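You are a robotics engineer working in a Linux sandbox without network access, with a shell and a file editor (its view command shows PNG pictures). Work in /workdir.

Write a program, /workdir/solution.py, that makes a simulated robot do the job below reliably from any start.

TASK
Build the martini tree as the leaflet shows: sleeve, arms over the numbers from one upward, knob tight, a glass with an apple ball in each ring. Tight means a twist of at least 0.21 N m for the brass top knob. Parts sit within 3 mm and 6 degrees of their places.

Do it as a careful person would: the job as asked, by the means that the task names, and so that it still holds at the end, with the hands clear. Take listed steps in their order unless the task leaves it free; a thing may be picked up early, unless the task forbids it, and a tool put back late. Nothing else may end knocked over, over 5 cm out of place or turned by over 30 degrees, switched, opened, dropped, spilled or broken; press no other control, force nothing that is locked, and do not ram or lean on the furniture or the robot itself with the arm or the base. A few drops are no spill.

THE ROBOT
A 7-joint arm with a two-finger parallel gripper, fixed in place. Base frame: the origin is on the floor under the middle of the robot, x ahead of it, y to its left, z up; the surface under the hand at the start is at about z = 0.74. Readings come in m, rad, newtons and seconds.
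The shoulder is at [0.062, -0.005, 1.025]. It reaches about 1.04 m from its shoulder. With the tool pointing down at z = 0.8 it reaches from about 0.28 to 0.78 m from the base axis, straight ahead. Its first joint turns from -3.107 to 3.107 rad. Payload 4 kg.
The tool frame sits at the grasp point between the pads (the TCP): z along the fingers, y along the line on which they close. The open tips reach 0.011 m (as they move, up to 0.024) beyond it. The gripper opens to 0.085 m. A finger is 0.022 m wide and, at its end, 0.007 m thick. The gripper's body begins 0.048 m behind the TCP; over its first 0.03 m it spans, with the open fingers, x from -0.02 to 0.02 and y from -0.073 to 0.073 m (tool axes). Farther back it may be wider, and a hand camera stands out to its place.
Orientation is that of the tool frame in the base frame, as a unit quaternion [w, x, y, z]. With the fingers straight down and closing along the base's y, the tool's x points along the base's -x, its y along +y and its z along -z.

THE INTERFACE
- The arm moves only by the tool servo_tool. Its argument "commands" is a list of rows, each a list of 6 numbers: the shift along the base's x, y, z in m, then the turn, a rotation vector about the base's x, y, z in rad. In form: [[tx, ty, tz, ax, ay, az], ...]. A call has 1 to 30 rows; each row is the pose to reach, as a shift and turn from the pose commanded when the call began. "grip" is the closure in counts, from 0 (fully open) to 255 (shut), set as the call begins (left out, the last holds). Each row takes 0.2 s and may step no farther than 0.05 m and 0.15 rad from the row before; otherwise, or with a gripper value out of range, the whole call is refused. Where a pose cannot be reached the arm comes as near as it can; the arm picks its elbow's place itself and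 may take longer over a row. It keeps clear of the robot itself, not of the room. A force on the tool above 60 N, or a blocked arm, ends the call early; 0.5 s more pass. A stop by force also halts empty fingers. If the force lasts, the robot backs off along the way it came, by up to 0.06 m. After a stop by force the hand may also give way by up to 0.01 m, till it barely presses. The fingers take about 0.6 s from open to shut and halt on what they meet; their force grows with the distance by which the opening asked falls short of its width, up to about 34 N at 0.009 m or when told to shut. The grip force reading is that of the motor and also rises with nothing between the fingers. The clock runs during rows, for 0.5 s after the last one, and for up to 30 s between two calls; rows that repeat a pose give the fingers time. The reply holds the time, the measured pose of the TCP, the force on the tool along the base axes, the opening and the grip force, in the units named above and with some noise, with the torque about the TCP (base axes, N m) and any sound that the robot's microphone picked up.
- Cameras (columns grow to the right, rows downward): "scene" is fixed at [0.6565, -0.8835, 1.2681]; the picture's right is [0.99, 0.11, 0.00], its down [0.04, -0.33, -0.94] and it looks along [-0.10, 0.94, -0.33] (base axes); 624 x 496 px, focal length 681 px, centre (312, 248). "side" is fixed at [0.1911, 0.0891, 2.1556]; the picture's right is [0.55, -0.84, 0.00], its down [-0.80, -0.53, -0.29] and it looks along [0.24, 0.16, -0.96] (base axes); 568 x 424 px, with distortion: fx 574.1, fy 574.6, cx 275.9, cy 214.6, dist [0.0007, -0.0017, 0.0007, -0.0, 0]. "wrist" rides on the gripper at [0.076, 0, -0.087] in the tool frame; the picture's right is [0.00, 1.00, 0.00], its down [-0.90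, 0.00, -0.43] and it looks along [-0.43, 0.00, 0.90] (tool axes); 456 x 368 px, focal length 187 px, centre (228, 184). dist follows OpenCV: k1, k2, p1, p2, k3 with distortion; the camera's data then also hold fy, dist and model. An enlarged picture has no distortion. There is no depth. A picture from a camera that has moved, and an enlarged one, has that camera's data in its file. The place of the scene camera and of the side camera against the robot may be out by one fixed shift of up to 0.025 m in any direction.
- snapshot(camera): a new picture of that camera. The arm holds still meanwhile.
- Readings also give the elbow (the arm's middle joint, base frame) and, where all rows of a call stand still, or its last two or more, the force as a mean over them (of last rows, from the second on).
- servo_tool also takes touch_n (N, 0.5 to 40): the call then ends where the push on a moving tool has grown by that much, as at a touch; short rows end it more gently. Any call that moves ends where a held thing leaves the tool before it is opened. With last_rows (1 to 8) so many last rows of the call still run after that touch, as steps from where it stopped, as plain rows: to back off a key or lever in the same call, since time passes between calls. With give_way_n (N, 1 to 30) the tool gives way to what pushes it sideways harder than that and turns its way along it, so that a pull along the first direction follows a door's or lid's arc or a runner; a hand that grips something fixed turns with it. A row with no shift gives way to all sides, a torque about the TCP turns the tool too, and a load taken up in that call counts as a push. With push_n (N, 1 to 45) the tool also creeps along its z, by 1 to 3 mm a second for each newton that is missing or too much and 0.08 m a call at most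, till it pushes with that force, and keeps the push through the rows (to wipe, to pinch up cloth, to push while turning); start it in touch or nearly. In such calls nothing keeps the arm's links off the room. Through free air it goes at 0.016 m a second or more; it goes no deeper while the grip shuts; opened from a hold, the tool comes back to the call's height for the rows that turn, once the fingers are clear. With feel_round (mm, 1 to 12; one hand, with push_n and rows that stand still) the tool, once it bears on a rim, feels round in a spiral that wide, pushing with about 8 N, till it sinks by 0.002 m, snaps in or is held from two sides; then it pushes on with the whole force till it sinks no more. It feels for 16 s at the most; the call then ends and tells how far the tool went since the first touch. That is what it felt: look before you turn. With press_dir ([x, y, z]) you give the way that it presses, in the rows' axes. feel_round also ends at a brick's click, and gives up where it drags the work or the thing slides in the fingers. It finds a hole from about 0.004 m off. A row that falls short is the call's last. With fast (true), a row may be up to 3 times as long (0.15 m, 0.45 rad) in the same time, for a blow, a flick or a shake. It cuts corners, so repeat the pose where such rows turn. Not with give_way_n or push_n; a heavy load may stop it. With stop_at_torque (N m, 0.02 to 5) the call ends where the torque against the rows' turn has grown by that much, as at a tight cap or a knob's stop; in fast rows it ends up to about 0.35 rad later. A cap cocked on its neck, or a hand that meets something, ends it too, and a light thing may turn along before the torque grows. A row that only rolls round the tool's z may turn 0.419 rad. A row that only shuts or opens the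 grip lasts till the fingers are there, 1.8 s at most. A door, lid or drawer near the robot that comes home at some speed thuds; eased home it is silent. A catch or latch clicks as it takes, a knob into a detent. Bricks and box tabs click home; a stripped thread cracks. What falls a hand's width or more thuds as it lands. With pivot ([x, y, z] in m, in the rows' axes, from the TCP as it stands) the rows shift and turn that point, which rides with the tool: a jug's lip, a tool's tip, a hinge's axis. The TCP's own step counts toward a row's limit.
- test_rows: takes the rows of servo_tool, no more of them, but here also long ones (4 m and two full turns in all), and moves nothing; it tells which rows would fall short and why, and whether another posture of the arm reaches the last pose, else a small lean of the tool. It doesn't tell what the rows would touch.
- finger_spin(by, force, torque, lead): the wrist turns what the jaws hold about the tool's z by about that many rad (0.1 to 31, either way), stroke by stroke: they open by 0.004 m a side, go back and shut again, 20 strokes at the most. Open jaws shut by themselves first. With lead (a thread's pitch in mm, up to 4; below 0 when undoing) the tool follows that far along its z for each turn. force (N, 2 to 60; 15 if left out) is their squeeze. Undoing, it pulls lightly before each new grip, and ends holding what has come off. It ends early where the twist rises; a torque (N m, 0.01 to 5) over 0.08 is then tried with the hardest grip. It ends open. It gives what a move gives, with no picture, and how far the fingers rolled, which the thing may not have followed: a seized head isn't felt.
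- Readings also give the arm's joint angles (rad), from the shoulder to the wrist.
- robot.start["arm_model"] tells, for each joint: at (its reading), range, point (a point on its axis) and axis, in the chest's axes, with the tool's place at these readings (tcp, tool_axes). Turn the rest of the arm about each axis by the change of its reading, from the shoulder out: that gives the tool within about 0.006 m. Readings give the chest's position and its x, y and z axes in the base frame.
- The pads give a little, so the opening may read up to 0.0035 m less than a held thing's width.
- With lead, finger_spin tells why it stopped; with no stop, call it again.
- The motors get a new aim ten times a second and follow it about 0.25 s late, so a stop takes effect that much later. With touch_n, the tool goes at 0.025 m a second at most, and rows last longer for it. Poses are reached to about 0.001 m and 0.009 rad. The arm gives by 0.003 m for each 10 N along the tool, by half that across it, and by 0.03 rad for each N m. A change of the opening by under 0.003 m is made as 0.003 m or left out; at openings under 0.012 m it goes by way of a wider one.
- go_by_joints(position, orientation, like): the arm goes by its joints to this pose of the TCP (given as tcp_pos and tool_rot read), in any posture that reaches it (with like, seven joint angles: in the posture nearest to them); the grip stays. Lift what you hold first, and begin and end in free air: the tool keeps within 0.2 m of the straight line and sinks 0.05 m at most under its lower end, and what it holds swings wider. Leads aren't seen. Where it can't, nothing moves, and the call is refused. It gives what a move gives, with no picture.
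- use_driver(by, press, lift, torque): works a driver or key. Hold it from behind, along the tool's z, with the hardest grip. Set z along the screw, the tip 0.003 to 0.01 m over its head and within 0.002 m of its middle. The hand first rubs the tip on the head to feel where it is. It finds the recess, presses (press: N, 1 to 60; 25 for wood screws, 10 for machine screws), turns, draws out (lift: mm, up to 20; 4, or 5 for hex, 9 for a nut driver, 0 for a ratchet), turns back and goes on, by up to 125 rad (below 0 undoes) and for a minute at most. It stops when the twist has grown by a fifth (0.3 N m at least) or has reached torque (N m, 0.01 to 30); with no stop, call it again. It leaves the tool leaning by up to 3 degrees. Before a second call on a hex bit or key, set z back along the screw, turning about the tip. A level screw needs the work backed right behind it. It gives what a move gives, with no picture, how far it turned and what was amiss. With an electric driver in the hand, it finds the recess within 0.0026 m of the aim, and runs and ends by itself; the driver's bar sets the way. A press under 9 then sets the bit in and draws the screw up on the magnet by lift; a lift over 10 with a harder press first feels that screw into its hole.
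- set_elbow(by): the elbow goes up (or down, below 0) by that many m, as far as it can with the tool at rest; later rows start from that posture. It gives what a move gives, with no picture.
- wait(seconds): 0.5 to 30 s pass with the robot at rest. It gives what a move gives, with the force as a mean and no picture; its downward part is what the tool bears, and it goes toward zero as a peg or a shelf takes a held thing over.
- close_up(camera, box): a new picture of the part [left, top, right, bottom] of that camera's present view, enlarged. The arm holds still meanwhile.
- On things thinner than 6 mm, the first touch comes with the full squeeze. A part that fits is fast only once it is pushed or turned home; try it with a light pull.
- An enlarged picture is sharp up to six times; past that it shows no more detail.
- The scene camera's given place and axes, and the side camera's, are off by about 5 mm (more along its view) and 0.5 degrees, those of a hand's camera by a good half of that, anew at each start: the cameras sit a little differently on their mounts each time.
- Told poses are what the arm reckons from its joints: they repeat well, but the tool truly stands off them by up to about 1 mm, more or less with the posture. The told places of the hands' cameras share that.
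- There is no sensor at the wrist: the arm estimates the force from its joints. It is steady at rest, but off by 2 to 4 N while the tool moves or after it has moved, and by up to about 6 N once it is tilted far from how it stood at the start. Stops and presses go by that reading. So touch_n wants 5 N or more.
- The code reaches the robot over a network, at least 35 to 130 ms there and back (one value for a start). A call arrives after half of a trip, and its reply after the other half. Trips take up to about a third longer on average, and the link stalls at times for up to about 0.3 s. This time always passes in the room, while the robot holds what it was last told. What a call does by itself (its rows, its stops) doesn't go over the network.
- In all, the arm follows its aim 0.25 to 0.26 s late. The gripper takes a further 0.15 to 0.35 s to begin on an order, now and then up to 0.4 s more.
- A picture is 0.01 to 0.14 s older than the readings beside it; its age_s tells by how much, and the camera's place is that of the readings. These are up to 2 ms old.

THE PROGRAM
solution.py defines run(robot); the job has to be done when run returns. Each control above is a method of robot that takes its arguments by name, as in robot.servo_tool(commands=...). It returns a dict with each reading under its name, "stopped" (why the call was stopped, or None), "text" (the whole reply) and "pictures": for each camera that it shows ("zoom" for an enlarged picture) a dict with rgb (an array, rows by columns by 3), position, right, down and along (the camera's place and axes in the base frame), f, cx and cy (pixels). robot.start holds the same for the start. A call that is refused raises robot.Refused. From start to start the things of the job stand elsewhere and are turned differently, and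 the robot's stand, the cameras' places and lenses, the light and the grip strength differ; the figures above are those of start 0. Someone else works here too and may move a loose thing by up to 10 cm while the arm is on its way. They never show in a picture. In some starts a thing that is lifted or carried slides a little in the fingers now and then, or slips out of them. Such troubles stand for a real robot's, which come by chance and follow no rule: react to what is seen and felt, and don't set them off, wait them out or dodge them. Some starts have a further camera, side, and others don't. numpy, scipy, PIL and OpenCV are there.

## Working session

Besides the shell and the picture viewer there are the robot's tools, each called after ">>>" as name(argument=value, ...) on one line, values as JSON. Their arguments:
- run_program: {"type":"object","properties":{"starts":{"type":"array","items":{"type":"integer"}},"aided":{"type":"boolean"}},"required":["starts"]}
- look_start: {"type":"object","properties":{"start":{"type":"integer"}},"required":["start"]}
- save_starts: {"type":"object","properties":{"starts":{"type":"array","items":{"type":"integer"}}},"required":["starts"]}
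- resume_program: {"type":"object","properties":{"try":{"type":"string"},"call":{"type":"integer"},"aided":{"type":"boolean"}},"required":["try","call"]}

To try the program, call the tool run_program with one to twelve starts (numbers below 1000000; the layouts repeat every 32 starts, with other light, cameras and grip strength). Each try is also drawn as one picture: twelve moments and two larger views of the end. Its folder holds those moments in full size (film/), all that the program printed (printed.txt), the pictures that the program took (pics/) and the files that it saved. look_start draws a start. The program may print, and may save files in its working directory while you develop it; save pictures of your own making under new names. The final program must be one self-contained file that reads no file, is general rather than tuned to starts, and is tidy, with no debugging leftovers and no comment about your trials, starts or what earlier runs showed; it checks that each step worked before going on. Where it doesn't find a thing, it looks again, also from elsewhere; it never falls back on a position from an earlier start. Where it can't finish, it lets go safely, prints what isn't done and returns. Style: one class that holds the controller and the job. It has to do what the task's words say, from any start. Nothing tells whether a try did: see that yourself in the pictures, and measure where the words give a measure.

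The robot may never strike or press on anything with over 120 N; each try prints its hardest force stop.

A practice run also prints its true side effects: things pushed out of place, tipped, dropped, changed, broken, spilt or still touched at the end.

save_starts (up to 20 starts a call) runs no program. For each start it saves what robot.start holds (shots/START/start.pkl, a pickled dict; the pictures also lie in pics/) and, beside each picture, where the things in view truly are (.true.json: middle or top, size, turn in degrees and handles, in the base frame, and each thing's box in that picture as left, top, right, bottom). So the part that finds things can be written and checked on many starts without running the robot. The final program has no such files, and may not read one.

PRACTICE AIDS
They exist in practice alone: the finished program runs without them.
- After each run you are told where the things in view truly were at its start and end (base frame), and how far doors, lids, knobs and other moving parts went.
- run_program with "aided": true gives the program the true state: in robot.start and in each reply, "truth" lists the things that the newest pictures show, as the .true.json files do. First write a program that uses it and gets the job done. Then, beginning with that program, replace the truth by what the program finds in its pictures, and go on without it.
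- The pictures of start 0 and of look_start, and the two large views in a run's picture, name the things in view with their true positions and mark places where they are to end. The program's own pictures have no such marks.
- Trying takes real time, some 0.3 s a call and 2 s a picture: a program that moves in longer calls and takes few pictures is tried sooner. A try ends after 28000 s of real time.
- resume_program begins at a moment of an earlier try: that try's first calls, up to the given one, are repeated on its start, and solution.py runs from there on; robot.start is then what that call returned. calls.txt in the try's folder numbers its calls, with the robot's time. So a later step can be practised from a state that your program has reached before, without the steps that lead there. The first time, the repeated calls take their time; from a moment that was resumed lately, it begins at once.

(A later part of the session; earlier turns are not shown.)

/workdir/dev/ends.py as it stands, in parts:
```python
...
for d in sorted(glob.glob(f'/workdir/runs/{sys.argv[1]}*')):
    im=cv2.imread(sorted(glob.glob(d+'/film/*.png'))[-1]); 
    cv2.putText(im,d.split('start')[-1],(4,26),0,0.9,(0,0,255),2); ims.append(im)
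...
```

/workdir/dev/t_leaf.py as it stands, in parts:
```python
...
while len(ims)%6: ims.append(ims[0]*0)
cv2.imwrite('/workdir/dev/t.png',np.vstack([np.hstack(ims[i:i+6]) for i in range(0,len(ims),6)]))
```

>>> run_program(starts=[98,108,110,112,113,114,115,116,117,118])

```text
start 98: the program ran to its end; ended at 1442 s after 761 calls; force stops 0; side effects: none; picture: runs/049_start98/film.png
truly, at the start (base frame, m): martini tree base middle [0.487, 0.268, 0.858], turned 48.0 degrees; long brass sleeve middle [0.465, 0.462, 0.783], turned 161.0 degrees; brass tree arm middle [0.105, 0.399, 0.762], turned 155.0 degrees; tasting glass middle [0.838, 0.214, 0.782], turned 42.0 degrees; apple ball middle [0.641, -0.009, 0.759], turned 167.0 degrees; brass tree arm middle [0.234, 0.393, 0.762], turned 135.0 degrees; tasting glass middle [0.649, 0.089, 0.79], turned -45.0 degrees; apple ball middle [0.545, -0.029, 0.759], turned 45.0 degrees; brass tree arm middle [0.277, 0.437, 0.762], turned 135.0 degrees; tasting glass middle [0.589, 0.029, 0.79], turned -45.0 degrees; apple ball middle [0.659, -0.089, 0.759], turned 119.0 degrees; brass tree arm middle [0.321, 0.481, 0.762], turned 135.0 degrees; tasting glass middle [0.891, 0.048, 0.763], turned 60.0 degrees; apple ball middle [0.592, -0.043, 0.759], turned 122.0 degrees; brass tree arm middle [0.399, 0.624, 0.754], turned 118.0 degrees; tasting glass middle [0.635, 0.201, 0.763], turned 49.0 degrees
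truly, at the end (base frame, m): martini tree base middle [0.487, 0.268, 0.858], turned 48.0 degrees; long brass sleeve middle [0.487, 0.268, 0.789], turned 174.0 degrees; brass tree arm middle [0.522, 0.236, 0.838], turned -42.0 degrees; tasting glass middle [0.402, 0.276, 0.885], turned -31.0 degrees; apple ball middle [0.467, 0.351, 0.88], turned -169.0 degrees; brass tree arm middle [0.476, 0.314, 0.894], turned 103.0 degrees; tasting glass middle [0.55, 0.212, 0.8], turned 153.0 degrees; apple ball middle [0.402, 0.276, 0.908], turned 77.0 degrees; brass tree arm middle [0.467, 0.225, 0.95], turned -114.0 degrees; tasting glass middle [0.559, 0.31, 0.829], turned 1.0 degrees; apple ball middle [0.56, 0.311, 0.852], turned 145.0 degrees; brass tree arm middle [0.439, 0.272, 0.922], turned 174.0 degrees; tasting glass middle [0.452, 0.191, 0.913], turned -119.0 degrees; apple ball middle [0.55, 0.212, 0.823], turned 157.0 degrees; brass tree arm middle [0.527, 0.292, 0.866], turned 30.0 degrees; tasting glass middle [0.467, 0.35, 0.857], turned 157.0 degrees
Trying again: the arm does not go in.
Trying again: cannot make out the glass in the hand.
Trying again: found no free route.
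Trying again: found no free route.
Trying again: found no free route.
The martini tree is built.

start 108: the program ran to its end; ended at 1384 s after 774 calls; force stops 0; side effects: none; picture: runs/049_start108/film.png
truly, at the start (base frame, m): martini tree base middle [0.427, 0.448, 0.858], turned -134.0 degrees; long brass sleeve middle [0.428, 0.558, 0.754], turned -125.0 degrees; brass tree arm middle [0.172, 0.376, 0.76], turned -56.0 degrees; tasting glass middle [0.633, 0.302, 0.79], turned -46.0 degrees; apple ball middle [0.453, 0.163, 0.759], turned 76.0 degrees; brass tree arm middle [0.131, 0.552, 0.762], turned 137.0 degrees; tasting glass middle [0.572, 0.244, 0.79], turned -46.0 degrees; apple ball middle [0.572, 0.077, 0.759], turned 35.0 degrees; brass tree arm middle [0.207, 0.578, 0.762], turned 135.0 degrees; tasting glass middle [0.51, 0.185, 0.79], turned -46.0 degrees; apple ball middle [0.508, 0.055, 0.759], turned -43.0 degrees; brass tree arm middle [0.211, 0.71, 0.762], turned 154.0 degrees; tasting glass middle [0.75, 0.15, 0.763], turned 44.0 degrees; apple ball middle [0.471, 0.127, 0.759], turned 58.0 degrees; brass tree arm middle [0.409, 0.7, 0.754], turned 53.0 degrees; tasting glass middle [0.625, 0.139, 0.79], turned -142.0 degrees
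truly, at the end (base frame, m): martini tree base middle [0.427, 0.448, 0.858], turned -134.0 degrees; long brass sleeve middle [0.427, 0.448, 0.789], turned 137.0 degrees; brass tree arm middle [0.385, 0.425, 0.866], turned -152.0 degrees; tasting glass middle [0.443, 0.364, 0.857], turned 64.0 degrees; apple ball middle [0.463, 0.524, 0.936], turned 124.0 degrees; brass tree arm middle [0.436, 0.401, 0.894], turned -79.0 degrees; tasting glass middle [0.366, 0.506, 0.801], turned -73.0 degrees; apple ball middle [0.366, 0.506, 0.824], turned -169.0 degrees; brass tree arm middle [0.393, 0.48, 0.838], turned 136.0 degrees; tasting glass middle [0.352, 0.407, 0.828], turned -17.0 degrees; apple ball middle [0.352, 0.407, 0.851], turned 39.0 degrees; brass tree arm middle [0.447, 0.49, 0.95], turned 64.0 degrees; tasting glass middle [0.463, 0.524, 0.913], turned 151.0 degrees; apple ball middle [0.511, 0.437, 0.908], turned 98.0 degrees; brass tree arm middle [0.474, 0.442, 0.922], turned -7.0 degrees; tasting glass middle [0.511, 0.437, 0.885], turned -124.0 degrees
The martini tree is built.

start 110: the program ran to its end; ended at 1746 s after 1069 calls; force stops 0; side effects: none; picture: runs/049_start110/film.png
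truly, at the start (base frame, m): martini tree base middle [0.541, 0.234, 0.858], turned -36.0 degrees; long brass sleeve middle [0.472, 0.419, 0.754], turned -21.0 degrees; brass tree arm middle [0.137, 0.342, 0.762], turned 169.0 degrees; tasting glass middle [0.714, 0.163, 0.79], turned -45.0 degrees; apple ball middle [0.535, -0.002, 0.759], turned -45.0 degrees; brass tree arm middle [0.227, 0.398, 0.762], turned 137.0 degrees; tasting glass middle [0.654, 0.103, 0.79], turned -45.0 degrees; apple ball middle [0.574, -0.041, 0.759], turned -45.0 degrees; brass tree arm middle [0.27, 0.444, 0.762], turned 137.0 degrees; tasting glass middle [0.594, 0.042, 0.79], turned -45.0 degrees; apple ball middle [0.65, -0.054, 0.759], turned -136.0 degrees; brass tree arm middle [0.312, 0.489, 0.762], turned 137.0 degrees; tasting glass middle [0.871, 0.172, 0.782], turned 32.0 degrees; apple ball middle [0.624, -0.02, 0.759], turned -45.0 degrees; brass tree arm middle [0.356, 0.607, 0.759], turned 116.0 degrees; tasting glass middle [0.818, 0.013, 0.763], turned -117.0 degrees
truly, at the end (base frame, m): martini tree base middle [0.541, 0.234, 0.858], turned -36.0 degrees; long brass sleeve middle [0.541, 0.234, 0.789], turned 90.0 degrees; brass tree arm middle [0.569, 0.196, 0.866], turned -54.0 degrees; tasting glass middle [0.621, 0.261, 0.857], turned -54.0 degrees; apple ball middle [0.46, 0.26, 0.935], turned -18.0 degrees; brass tree arm middle [0.496, 0.248, 0.95], turned 162.0 degrees; tasting glass middle [0.591, 0.165, 0.828], turned -69.0 degrees; apple ball middle [0.491, 0.165, 0.823], turned -152.0 degrees; brass tree arm middle [0.541, 0.281, 0.922], turned 90.0 degrees; tasting glass middle [0.492, 0.165, 0.8], turned 69.0 degrees; apple ball middle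 [0.591, 0.165, 0.851], turned -117.0 degrees; brass tree arm middle [0.586, 0.249, 0.894], turned 18.0 degrees; tasting glass middle [0.54, 0.32, 0.885], turned -32.0 degrees; apple ball middle [0.541, 0.319, 0.908], turned 5.0 degrees; brass tree arm middle [0.513, 0.195, 0.838], turned -126.0 degrees; tasting glass middle [0.46, 0.26, 0.912], turned -123.0 degrees
Trying again: stopped in row 8: the held thing left the tool.
Trying again: the held thing left the tool.
Trying again: stopped in row 8: the held thing left the tool.
Trying again: the held thing left the tool.
The martini tree is built.

start 112: the program ran to its end; ended at 1517 s after 901 calls; force stops 0; side effects: none; picture: runs/049_start112/film.png
truly, at the start (base frame, m): martini tree base middle [0.488, -0.044, 0.858], turned -132.0 degrees; long brass sleeve middle [0.592, 0.097, 0.783], turned 149.0 degrees; brass tree arm middle [0.305, 0.156, 0.762], turned 90.0 degrees; tasting glass middle [0.577, -0.336, 0.79], turned -7.0 degrees; apple ball middle [0.308, -0.249, 0.751], turned 64.0 degrees; brass tree arm middle [0.393, 0.213, 0.762], turned 90.0 degrees; tasting glass middle [0.499, -0.29, 0.79], turned -91.0 degrees; apple ball middle [0.395, -0.419, 0.759], turned 148.0 degrees; brass tree arm middle [0.455, 0.213, 0.762], turned 90.0 degrees; tasting glass middle [0.414, -0.288, 0.79], turned -91.0 degrees; apple ball middle [0.429, -0.345, 0.759], turned 136.0 degrees; brass tree arm middle [0.517, 0.213, 0.762], turned 90.0 degrees; tasting glass middle [0.679, -0.419, 0.782], turned -157.0 degrees; apple ball middle [0.3, -0.409, 0.751], turned -14.0 degrees; brass tree arm middle [0.649, 0.226, 0.759], turned 1.0 degrees; tasting glass middle [0.497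, -0.38, 0.79], turned -91.0 degrees
truly, at the end (base frame, m): martini tree base middle [0.488, -0.044, 0.858], turned -132.0 degrees; long brass sleeve middle [0.488, -0.044, 0.789], turned 138.0 degrees; brass tree arm middle [0.452, -0.013, 0.838], turned 140.0 degrees; tasting glass middle [0.572, -0.052, 0.885], turned -4.0 degrees; apple ball middle [0.522, 0.034, 0.936], turned 96.0 degrees; brass tree arm middle [0.447, -0.067, 0.866], turned -150.0 degrees; tasting glass middle [0.414, -0.086, 0.829], turned 66.0 degrees; apple ball middle [0.423, 0.011, 0.823], turned -21.0 degrees; brass tree arm middle [0.507, 0.0, 0.95], turned 66.0 degrees; tasting glass middle [0.423, 0.011, 0.8], turned 5.0 degrees; apple ball middle [0.507, -0.127, 0.88], turned 150.0 degrees; brass tree arm middle [0.535, -0.048, 0.922], turned -6.0 degrees; tasting glass middle [0.522, 0.034, 0.913], turned -20.0 degrees; apple ball middle [0.572, -0.052, 0.908], turned 51.0 degrees; brass tree arm middle [0.498, -0.09, 0.894], turned -78.0 degrees; tasting glass middle [0.507, -0.127, 0.857], turned -74.0 degrees
Trying again: stopped in row 8: the held thing left the tool.
Trying again: the knob is not where it was.
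The martini tree is built.

start 113: the program ran to its end; ended at 1244 s after 701 calls; force stops 0; side effects: none; picture: runs/049_start113/film.png
truly, at the start (base frame, m): martini tree base middle [0.523, 0.239, 0.858], turned 140.0 degrees; long brass sleeve middle [0.384, 0.343, 0.754], turned -134.0 degrees; brass tree arm middle [0.171, 0.348, 0.762], turned 140.0 degrees; tasting glass middle [0.818, 0.199, 0.782], turned 170.0 degrees; apple ball middle [0.531, 0.018, 0.759], turned -7.0 degrees; brass tree arm middle [0.211, 0.395, 0.762], turned 140.0 degrees; tasting glass middle [0.638, 0.098, 0.79], turned -43.0 degrees; apple ball middle [0.564, -0.048, 0.759], turned -43.0 degrees; brass tree arm middle [0.251, 0.442, 0.762], turned 140.0 degrees; tasting glass middle [0.581, 0.036, 0.79], turned -43.0 degrees; apple ball middle [0.675, -0.018, 0.759], turned -153.0 degrees; brass tree arm middle [0.291, 0.49, 0.762], turned 140.0 degrees; tasting glass middle [0.777, -0.017, 0.763], turned 44.0 degrees; apple ball middle [0.613, -0.025, 0.759], turned -43.0 degrees; brass tree arm middle [0.368, 0.586, 0.759], turned 174.0 degrees; tasting glass middle [0.704, 0.037, 0.79], turned -43.0 degrees
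truly, at the end (base frame, m): martini tree base middle [0.523, 0.239, 0.858], turned 140.0 degrees; long brass sleeve middle [0.523, 0.239, 0.789], turned 122.0 degrees; brass tree arm middle [0.567, 0.222, 0.95], turned -22.0 degrees; tasting glass middle [0.517, 0.154, 0.885], turned -98.0 degrees; apple ball middle [0.517, 0.154, 0.908], turned -10.0 degrees; brass tree arm middle [0.477, 0.228, 0.894], turned -166.0 degrees; tasting glass middle [0.478, 0.311, 0.828], turned -43.0 degrees; apple ball middle [0.577, 0.304, 0.824], turned 28.0 degrees; brass tree arm middle [0.498, 0.279, 0.866], turned 122.0 degrees; tasting glass middle [0.441, 0.218, 0.857], turned -38.0 degrees; apple ball middle [0.602, 0.208, 0.936], turned -131.0 degrees; brass tree arm middle [0.553, 0.276, 0.838], turned 50.0 degrees; tasting glass middle [0.602, 0.208, 0.913], turned -115.0 degrees; apple ball middle [0.478, 0.311, 0.851], turned 11.0 degrees; brass tree arm middle [0.52, 0.192, 0.922], turned -94.0 degrees; tasting glass middle [0.577, 0.304, 0.801], turned -97.0 degrees
The martini tree is built.

start 114: the program ran to its end; ended at 1476 s after 802 calls; force stops 0; side effects: none; picture: runs/049_start114/film.png
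truly, at the start (base frame, m): martini tree base middle [0.453, 0.334, 0.858], turned 66.0 degrees; long brass sleeve middle [0.433, 0.556, 0.754], turned -86.0 degrees; brass tree arm middle [0.113, 0.427, 0.762], turned 134.0 degrees; tasting glass middle [0.669, 0.238, 0.79], turned -49.0 degrees; apple ball middle [0.524, 0.008, 0.759], turned 120.0 degrees; brass tree arm middle [0.158, 0.469, 0.762], turned 134.0 degrees; tasting glass middle [0.605, 0.183, 0.79], turned -49.0 degrees; apple ball middle [0.552, 0.045, 0.759], turned 159.0 degrees; brass tree arm middle [0.203, 0.512, 0.762], turned 134.0 degrees; tasting glass middle [0.541, 0.127, 0.79], turned -49.0 degrees; apple ball middle [0.601, -0.048, 0.751], turned -136.0 degrees; brass tree arm middle [0.248, 0.555, 0.762], turned 134.0 degrees; tasting glass middle [0.819, 0.113, 0.763], turned -144.0 degrees; apple ball middle [0.609, 0.096, 0.759], turned 111.0 degrees; brass tree arm middle [0.333, 0.639, 0.76], turned -152.0 degrees; tasting glass middle [0.664, 0.115, 0.79], turned -49.0 degrees
truly, at the end (base frame, m): martini tree base middle [0.453, 0.334, 0.858], turned 66.0 degrees; long brass sleeve middle [0.453, 0.334, 0.789], turned 48.0 degrees; brass tree arm middle [0.485, 0.369, 0.866], turned 48.0 degrees; tasting glass middle [0.531, 0.299, 0.801], turned 15.0 degrees; apple ball middle [0.509, 0.397, 0.852], turned 163.0 degrees; brass tree arm middle [0.407, 0.324, 0.922], turned -167.0 degrees; tasting glass middle [0.509, 0.397, 0.829], turned -34.0 degrees; apple ball middle [0.37, 0.315, 0.908], turned -153.0 degrees; brass tree arm middle [0.448, 0.287, 0.95], turned -96.0 degrees; tasting glass middle [0.41, 0.407, 0.856], turned 165.0 degrees; apple ball middle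 [0.444, 0.25, 0.935], turned -89.0 degrees; brass tree arm middle [0.429, 0.375, 0.894], turned 120.0 degrees; tasting glass middle [0.444, 0.25, 0.912], turned -21.0 degrees; apple ball middle [0.41, 0.407, 0.879], turned 152.0 degrees; brass tree arm middle [0.496, 0.315, 0.838], turned -24.0 degrees; tasting glass middle [0.37, 0.315, 0.885], turned -40.0 degrees
Trying again: stopped in row 5: the held thing left the tool.
Trying again: cannot make out the glass in the hand.
The martini tree is built.

start 115: the program ran to its end; ended at 1491 s after 829 calls; force stops 0; side effects: none; picture: runs/049_start115/film.png
truly, at the start (base frame, m): martini tree base middle [0.466, 0.419, 0.858], turned -137.0 degrees; long brass sleeve middle [0.316, 0.543, 0.783], turned 53.0 degrees; brass tree arm middle [0.128, 0.568, 0.762], turned 121.0 degrees; tasting glass middle [0.726, 0.33, 0.79], turned -147.0 degrees; apple ball middle [0.599, 0.072, 0.759], turned 42.0 degrees; brass tree arm middle [0.181, 0.601, 0.762], turned 121.0 degrees; tasting glass middle [0.619, 0.279, 0.79], turned -45.0 degrees; apple ball middle [0.621, 0.191, 0.759], turned 154.0 degrees; brass tree arm middle [0.234, 0.633, 0.762], turned 121.0 degrees; tasting glass middle [0.559, 0.219, 0.79], turned -45.0 degrees; apple ball middle [0.663, 0.146, 0.759], turned -88.0 degrees; brass tree arm middle [0.287, 0.665, 0.762], turned 121.0 degrees; tasting glass middle [0.779, 0.181, 0.763], turned -119.0 degrees; apple ball middle [0.57, 0.116, 0.759], turned 39.0 degrees; brass tree arm middle [0.339, 0.698, 0.762], turned 121.0 degrees; tasting glass middle [0.682, 0.216, 0.79], turned -45.0 degrees
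truly, at the end (base frame, m): martini tree base middle [0.466, 0.419, 0.858], turned -137.0 degrees; long brass sleeve middle [0.466, 0.419, 0.789], turned -83.0 degrees; brass tree arm middle [0.489, 0.46, 0.95], turned 61.0 degrees; tasting glass middle [0.549, 0.402, 0.885], turned -74.0 degrees; apple ball middle [0.507, 0.493, 0.935], turned 73.0 degrees; brass tree arm middle [0.434, 0.453, 0.838], turned 133.0 degrees; tasting glass middle [0.477, 0.334, 0.857], turned 39.0 degrees; apple ball middle [0.389, 0.383, 0.852], turned 146.0 degrees; brass tree arm middle [0.472, 0.372, 0.894], turned -83.0 degrees; tasting glass middle [0.39, 0.383, 0.829], turned -37.0 degrees; apple ball middle [0.408, 0.481, 0.824], turned 89.0 degrees; brass tree arm middle [0.513, 0.41, 0.922], turned -11.0 degrees; tasting glass middle [0.507, 0.493, 0.912], turned 76.0 degrees; apple ball middle [0.549, 0.402, 0.908], turned 60.0 degrees; brass tree arm middle [0.423, 0.399, 0.866], turned -155.0 degrees; tasting glass middle [0.408, 0.481, 0.801], turned -49.0 degrees
Trying again: stopped in row 5: the held thing left the tool.
Trying again: the arm does not go in.
Trying again: the arm has slid in the fingers.
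The martini tree is built.

start 116: the program ran to its end; ended at 2882 s after 1872 calls; force stops 0; side effects: none; picture: runs/049_start116/film.png
truly, at the start (base frame, m): martini tree base middle [0.319, 0.493, 0.858], turned 180.0 degrees; long brass sleeve middle [0.13, 0.641, 0.783], turned -94.0 degrees; brass tree arm middle [-0.026, 0.621, 0.762], turned 136.0 degrees; tasting glass middle [0.515, 0.436, 0.79], turned -47.0 degrees; apple ball middle [0.369, 0.259, 0.759], turned 49.0 degrees; brass tree arm middle [0.017, 0.666, 0.762], turned 136.0 degrees; tasting glass middle [0.453, 0.378, 0.79], turned -47.0 degrees; apple ball middle [0.452, 0.218, 0.759], turned 146.0 degrees; brass tree arm middle [0.059, 0.711, 0.762], turned 136.0 degrees; tasting glass middle [0.391, 0.32, 0.79], turned -47.0 degrees; apple ball middle [0.406, 0.173, 0.759], turned 143.0 degrees; brass tree arm middle [0.102, 0.756, 0.762], turned 136.0 degrees; tasting glass middle [0.67, 0.413, 0.763], turned 40.0 degrees; apple ball middle [0.424, 0.292, 0.759], turned 156.0 degrees; brass tree arm middle [0.183, 0.872, 0.759], turned 67.0 degrees; tasting glass middle [0.514, 0.313, 0.79], turned -47.0 degrees
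truly, at the end (base frame, m): martini tree base middle [0.319, 0.493, 0.858], turned 180.0 degrees; long brass sleeve middle [0.32, 0.493, 0.789], turned 161.0 degrees; brass tree arm middle [0.32, 0.541, 0.838], turned 90.0 degrees; tasting glass middle [0.32, 0.578, 0.8], turned -106.0 degrees; apple ball middle [0.401, 0.519, 0.935], turned 48.0 degrees; brass tree arm middle [0.292, 0.455, 0.894], turned -126.0 degrees; tasting glass middle [0.369, 0.424, 0.884], turned -69.0 degrees; apple ball middle [0.269, 0.425, 0.88], turned 175.0 degrees; brass tree arm middle [0.347, 0.455, 0.922], turned -54.0 degrees; tasting glass middle [0.269, 0.425, 0.857], turned 57.0 degrees; apple ball middle [0.369, 0.425, 0.907], turned 173.0 degrees; brass tree arm middle [0.274, 0.508, 0.866], turned 162.0 degrees; tasting glass middle [0.401, 0.519, 0.912], turned 122.0 degrees; apple ball middle [0.32, 0.578, 0.823], turned -68.0 degrees; brass tree arm middle [0.364, 0.508, 0.95], turned 18.0 degrees; tasting glass middle [0.239, 0.52, 0.828], turned -33.0 degrees
Trying again: the held thing left the tool.
Trying again: the held thing left the tool.
Trying again: found no glass that can be gripped.
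Trying again: found no glass that can be gripped.
Trying again: found no glass that can be gripped.
Trying again: found no glass that can be gripped.
The martini tree is built.

start 117: the program ran to its end; ended at 1476 s after 808 calls; force stops 0; side effects: none; picture: runs/049_start117/film.png
truly, at the start (base frame, m): martini tree base middle [0.516, -0.051, 0.858], turned -175.0 degrees; long brass sleeve middle [0.549, 0.093, 0.783], turned -173.0 degrees; brass tree arm middle [0.29, 0.149, 0.76], turned -83.0 degrees; tasting glass middle [0.568, -0.315, 0.79], turned -83.0 degrees; apple ball middle [0.325, -0.335, 0.759], turned -83.0 degrees; brass tree arm middle [0.39, 0.2, 0.762], turned 92.0 degrees; tasting glass middle [0.483, -0.325, 0.79], turned -83.0 degrees; apple ball middle [0.28, -0.419, 0.751], turned 16.0 degrees; brass tree arm middle [0.452, 0.203, 0.762], turned 92.0 degrees; tasting glass middle [0.399, -0.336, 0.79], turned -83.0 degrees; apple ball middle [0.384, -0.403, 0.759], turned 39.0 degrees; brass tree arm middle [0.514, 0.206, 0.762], turned 92.0 degrees; tasting glass middle [0.642, -0.4, 0.782], turned 156.0 degrees; apple ball middle [0.429, -0.402, 0.759], turned 45.0 degrees; brass tree arm middle [0.625, 0.229, 0.76], turned 136.0 degrees; tasting glass middle [0.494, -0.415, 0.79], turned -83.0 degrees
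truly, at the end (base frame, m): martini tree base middle [0.516, -0.051, 0.858], turned -175.0 degrees; long brass sleeve middle [0.517, -0.051, 0.789], turned 167.0 degrees; brass tree arm middle [0.47, -0.041, 0.866], turned 167.0 degrees; tasting glass middle [0.473, -0.124, 0.857], turned 157.0 degrees; apple ball middle [0.473, -0.124, 0.88], turned -73.0 degrees; brass tree arm middle [0.56, -0.033, 0.95], turned 23.0 degrees; tasting glass middle [0.51, 0.033, 0.801], turned -90.0 degrees; apple ball middle [0.434, -0.031, 0.852], turned 94.0 degrees; brass tree arm middle [0.547, -0.087, 0.922], turned -49.0 degrees; tasting glass middle [0.434, -0.031, 0.829], turned -67.0 degrees; apple ball middle [0.594, -0.018, 0.936], turned 93.0 degrees; brass tree arm middle [0.492, -0.092, 0.894], turned -121.0 degrees; tasting glass middle [0.594, -0.018, 0.913], turned -138.0 degrees; apple ball middle [0.51, 0.033, 0.824], turned 151.0 degrees; brass tree arm middle [0.513, -0.004, 0.838], turned 95.0 degrees; tasting glass middle [0.572, -0.116, 0.884], turned -64.0 degrees
Trying again: the arm is not where it was.
The martini tree is built.

start 118: the program ran to its end; ended at 1218 s after 696 calls; force stops 0; side effects: none; picture: runs/049_start118/film.png
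truly, at the start (base frame, m): martini tree base middle [0.354, 0.446, 0.858], turned 0.0 degrees; long brass sleeve middle [0.296, 0.639, 0.783], turned -115.0 degrees; brass tree arm middle [-0.042, 0.622, 0.762], turned 146.0 degrees; tasting glass middle [0.568, 0.408, 0.79], turned 45.0 degrees; apple ball middle [0.431, 0.141, 0.759], turned 30.0 degrees; brass tree arm middle [0.08, 0.602, 0.762], turned 132.0 degrees; tasting glass middle [0.473, 0.383, 0.763], turned -142.0 degrees; apple ball middle [0.542, 0.2, 0.759], turned -141.0 degrees; brass tree arm middle [0.125, 0.644, 0.762], turned 132.0 degrees; tasting glass middle [0.463, 0.233, 0.79], turned -39.0 degrees; apple ball middle [0.499, 0.14, 0.759], turned 95.0 degrees; brass tree arm middle [0.171, 0.686, 0.762], turned 132.0 degrees; tasting glass middle [0.743, 0.346, 0.782], turned -41.0 degrees; apple ball middle [0.52, 0.102, 0.759], turned -88.0 degrees; brass tree arm middle [0.244, 0.759, 0.762], turned 19.0 degrees; tasting glass middle [0.586, 0.243, 0.79], turned -39.0 degrees
truly, at the end (base frame, m): martini tree base middle [0.354, 0.446, 0.858], turned 0.0 degrees; long brass sleeve middle [0.354, 0.446, 0.789], turned -162.0 degrees; brass tree arm middle [0.354, 0.398, 0.838], turned -90.0 degrees; tasting glass middle [0.402, 0.515, 0.857], turned 123.0 degrees; apple ball middle [0.434, 0.42, 0.852], turned 53.0 degrees; brass tree arm middle [0.309, 0.431, 0.95], turned -162.0 degrees; tasting glass middle [0.304, 0.514, 0.885], turned 62.0 degrees; apple ball middle [0.402, 0.515, 0.88], turned -96.0 degrees; brass tree arm middle [0.326, 0.484, 0.922], turned 126.0 degrees; tasting glass middle [0.353, 0.361, 0.801], turned 96.0 degrees; apple ball middle [0.273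, 0.419, 0.936], turned 144.0 degrees; brass tree arm middle [0.381, 0.485, 0.894], turned 55.0 degrees; tasting glass middle [0.273, 0.419, 0.913], turned 71.0 degrees; apple ball middle [0.304, 0.514, 0.908], turned -28.0 degrees; brass tree arm middle [0.399, 0.431, 0.866], turned -18.0 degrees; tasting glass middle [0.434, 0.42, 0.829], turned -24.0 degrees
The martini tree is built.
```

```bash
cd /workdir; cat dev/ends.py; cat > dev/tops.py <<'E'
# tops.py PREFIX : the program's last enlarged picture of each try (its closing look at the tree) beside the last film frame
import sys,glob,cv2,numpy as np
ims=[]
for d in sorted(glob.glob(f'/workdir/runs/{sys.argv[1]}_*')):
    z=sorted(glob.glob(d+'/pics/*_zoom.png'),key=lambda f:int(f.split('/')[-1].split('_')[0]))[-2]
    a=cv2.imread(z); b=cv2.imread(sorted(glob.glob(d+'/film/*.png'))[-1]); b=cv2.resize(b,(b.shape[1]*368//b.shape[0],368),interpolation=cv2.INTER_AREA)
    im=np.hstack([a,b[:,b.shape[1]//2-220:b.shape[1]//2+220]]); cv2.putText(im,d.split('start')[-1],(4,26),0,0.9,(0,0,255),2); ims.append(im)
while len(ims)%2: ims.append(ims[0]*0)
cv2.imwrite('/workdir/dev/t.png',np.vstack([np.hstack(ims[i:i+2]) for i in range(0,len(ims),2)]))
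E
python dev/tops.py 049
```

```text
# ends.py PREFIX : the two large end views of each try, cropped, in one picture
exec(open('/workdir/dev/lib.py').read())
ims=[]
for d in sorted(glob.glob(f'/workdir/runs/{sys.argv[1]}*')):
    im=cv2.imread(sorted(glob.glob(d+'/film/*.png'))[-1]); 
    cv2.putText(im,d.split('start')[-1],(4,26),0,0.9,(0,0,255),2); ims.append(im)
print(ims[0].shape)
mont(ims,4)
```

View /workdir/dev/t.png

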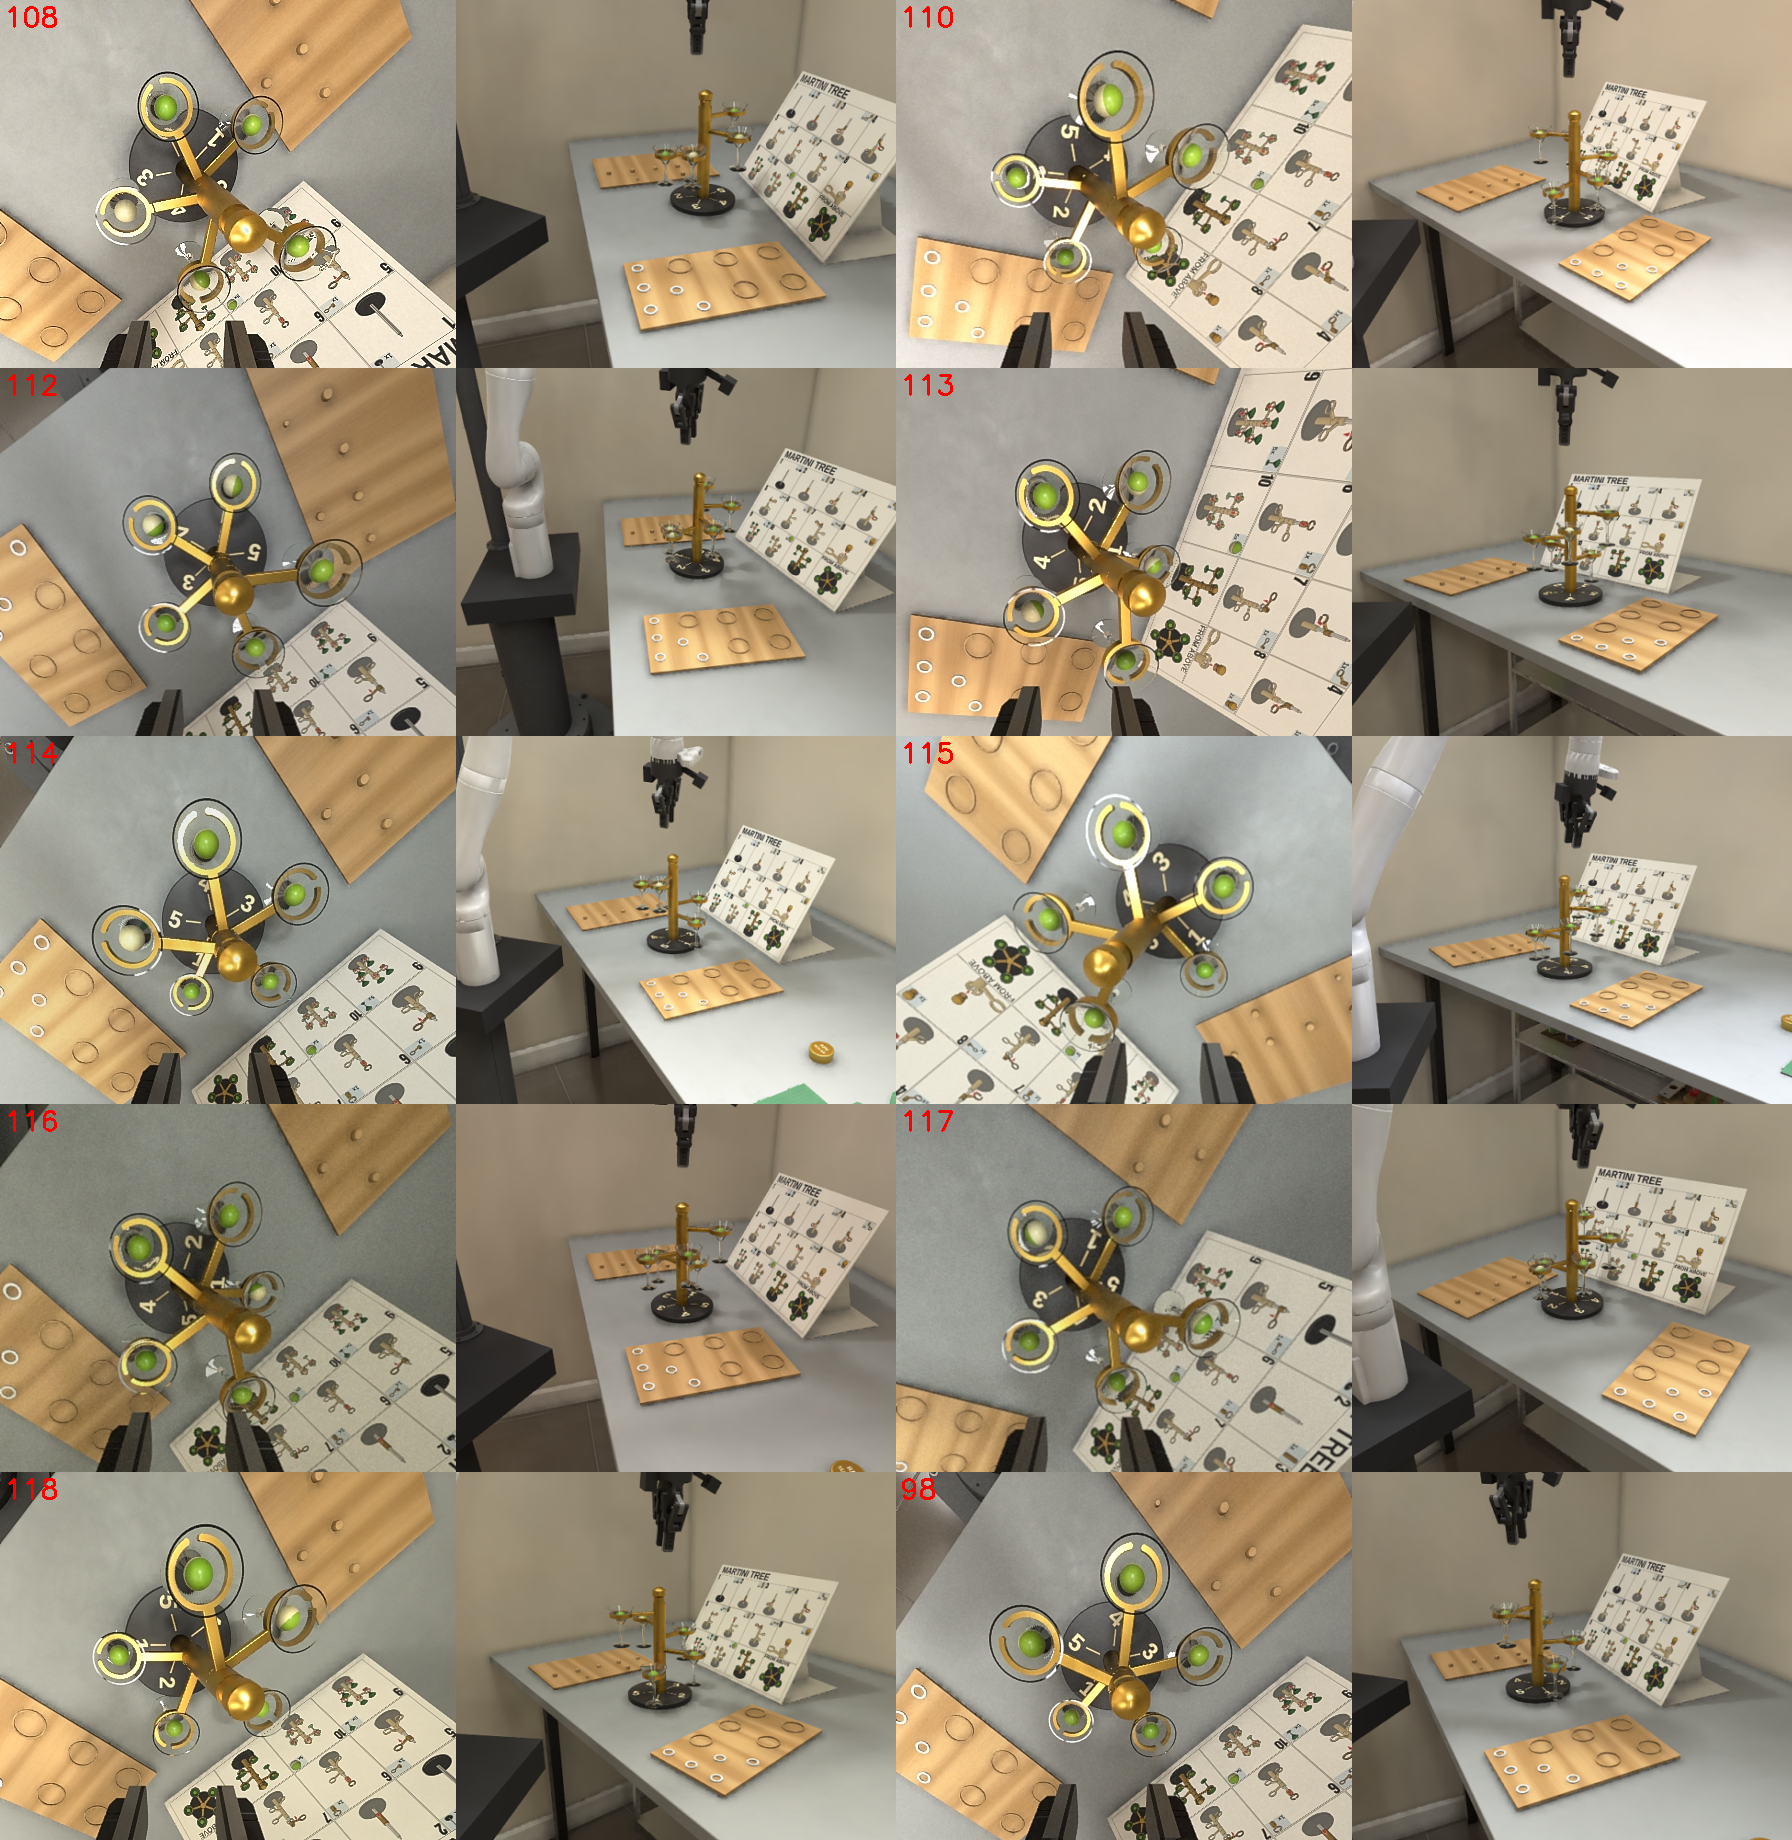

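```bash
cd /workdir; cmp solution.py dev/final049.py && echo same; wc solution.py; ls
```

```text
same
  2035  13881 113619 solution.py
dev
pics
runs
shots
solution.py
start0
```

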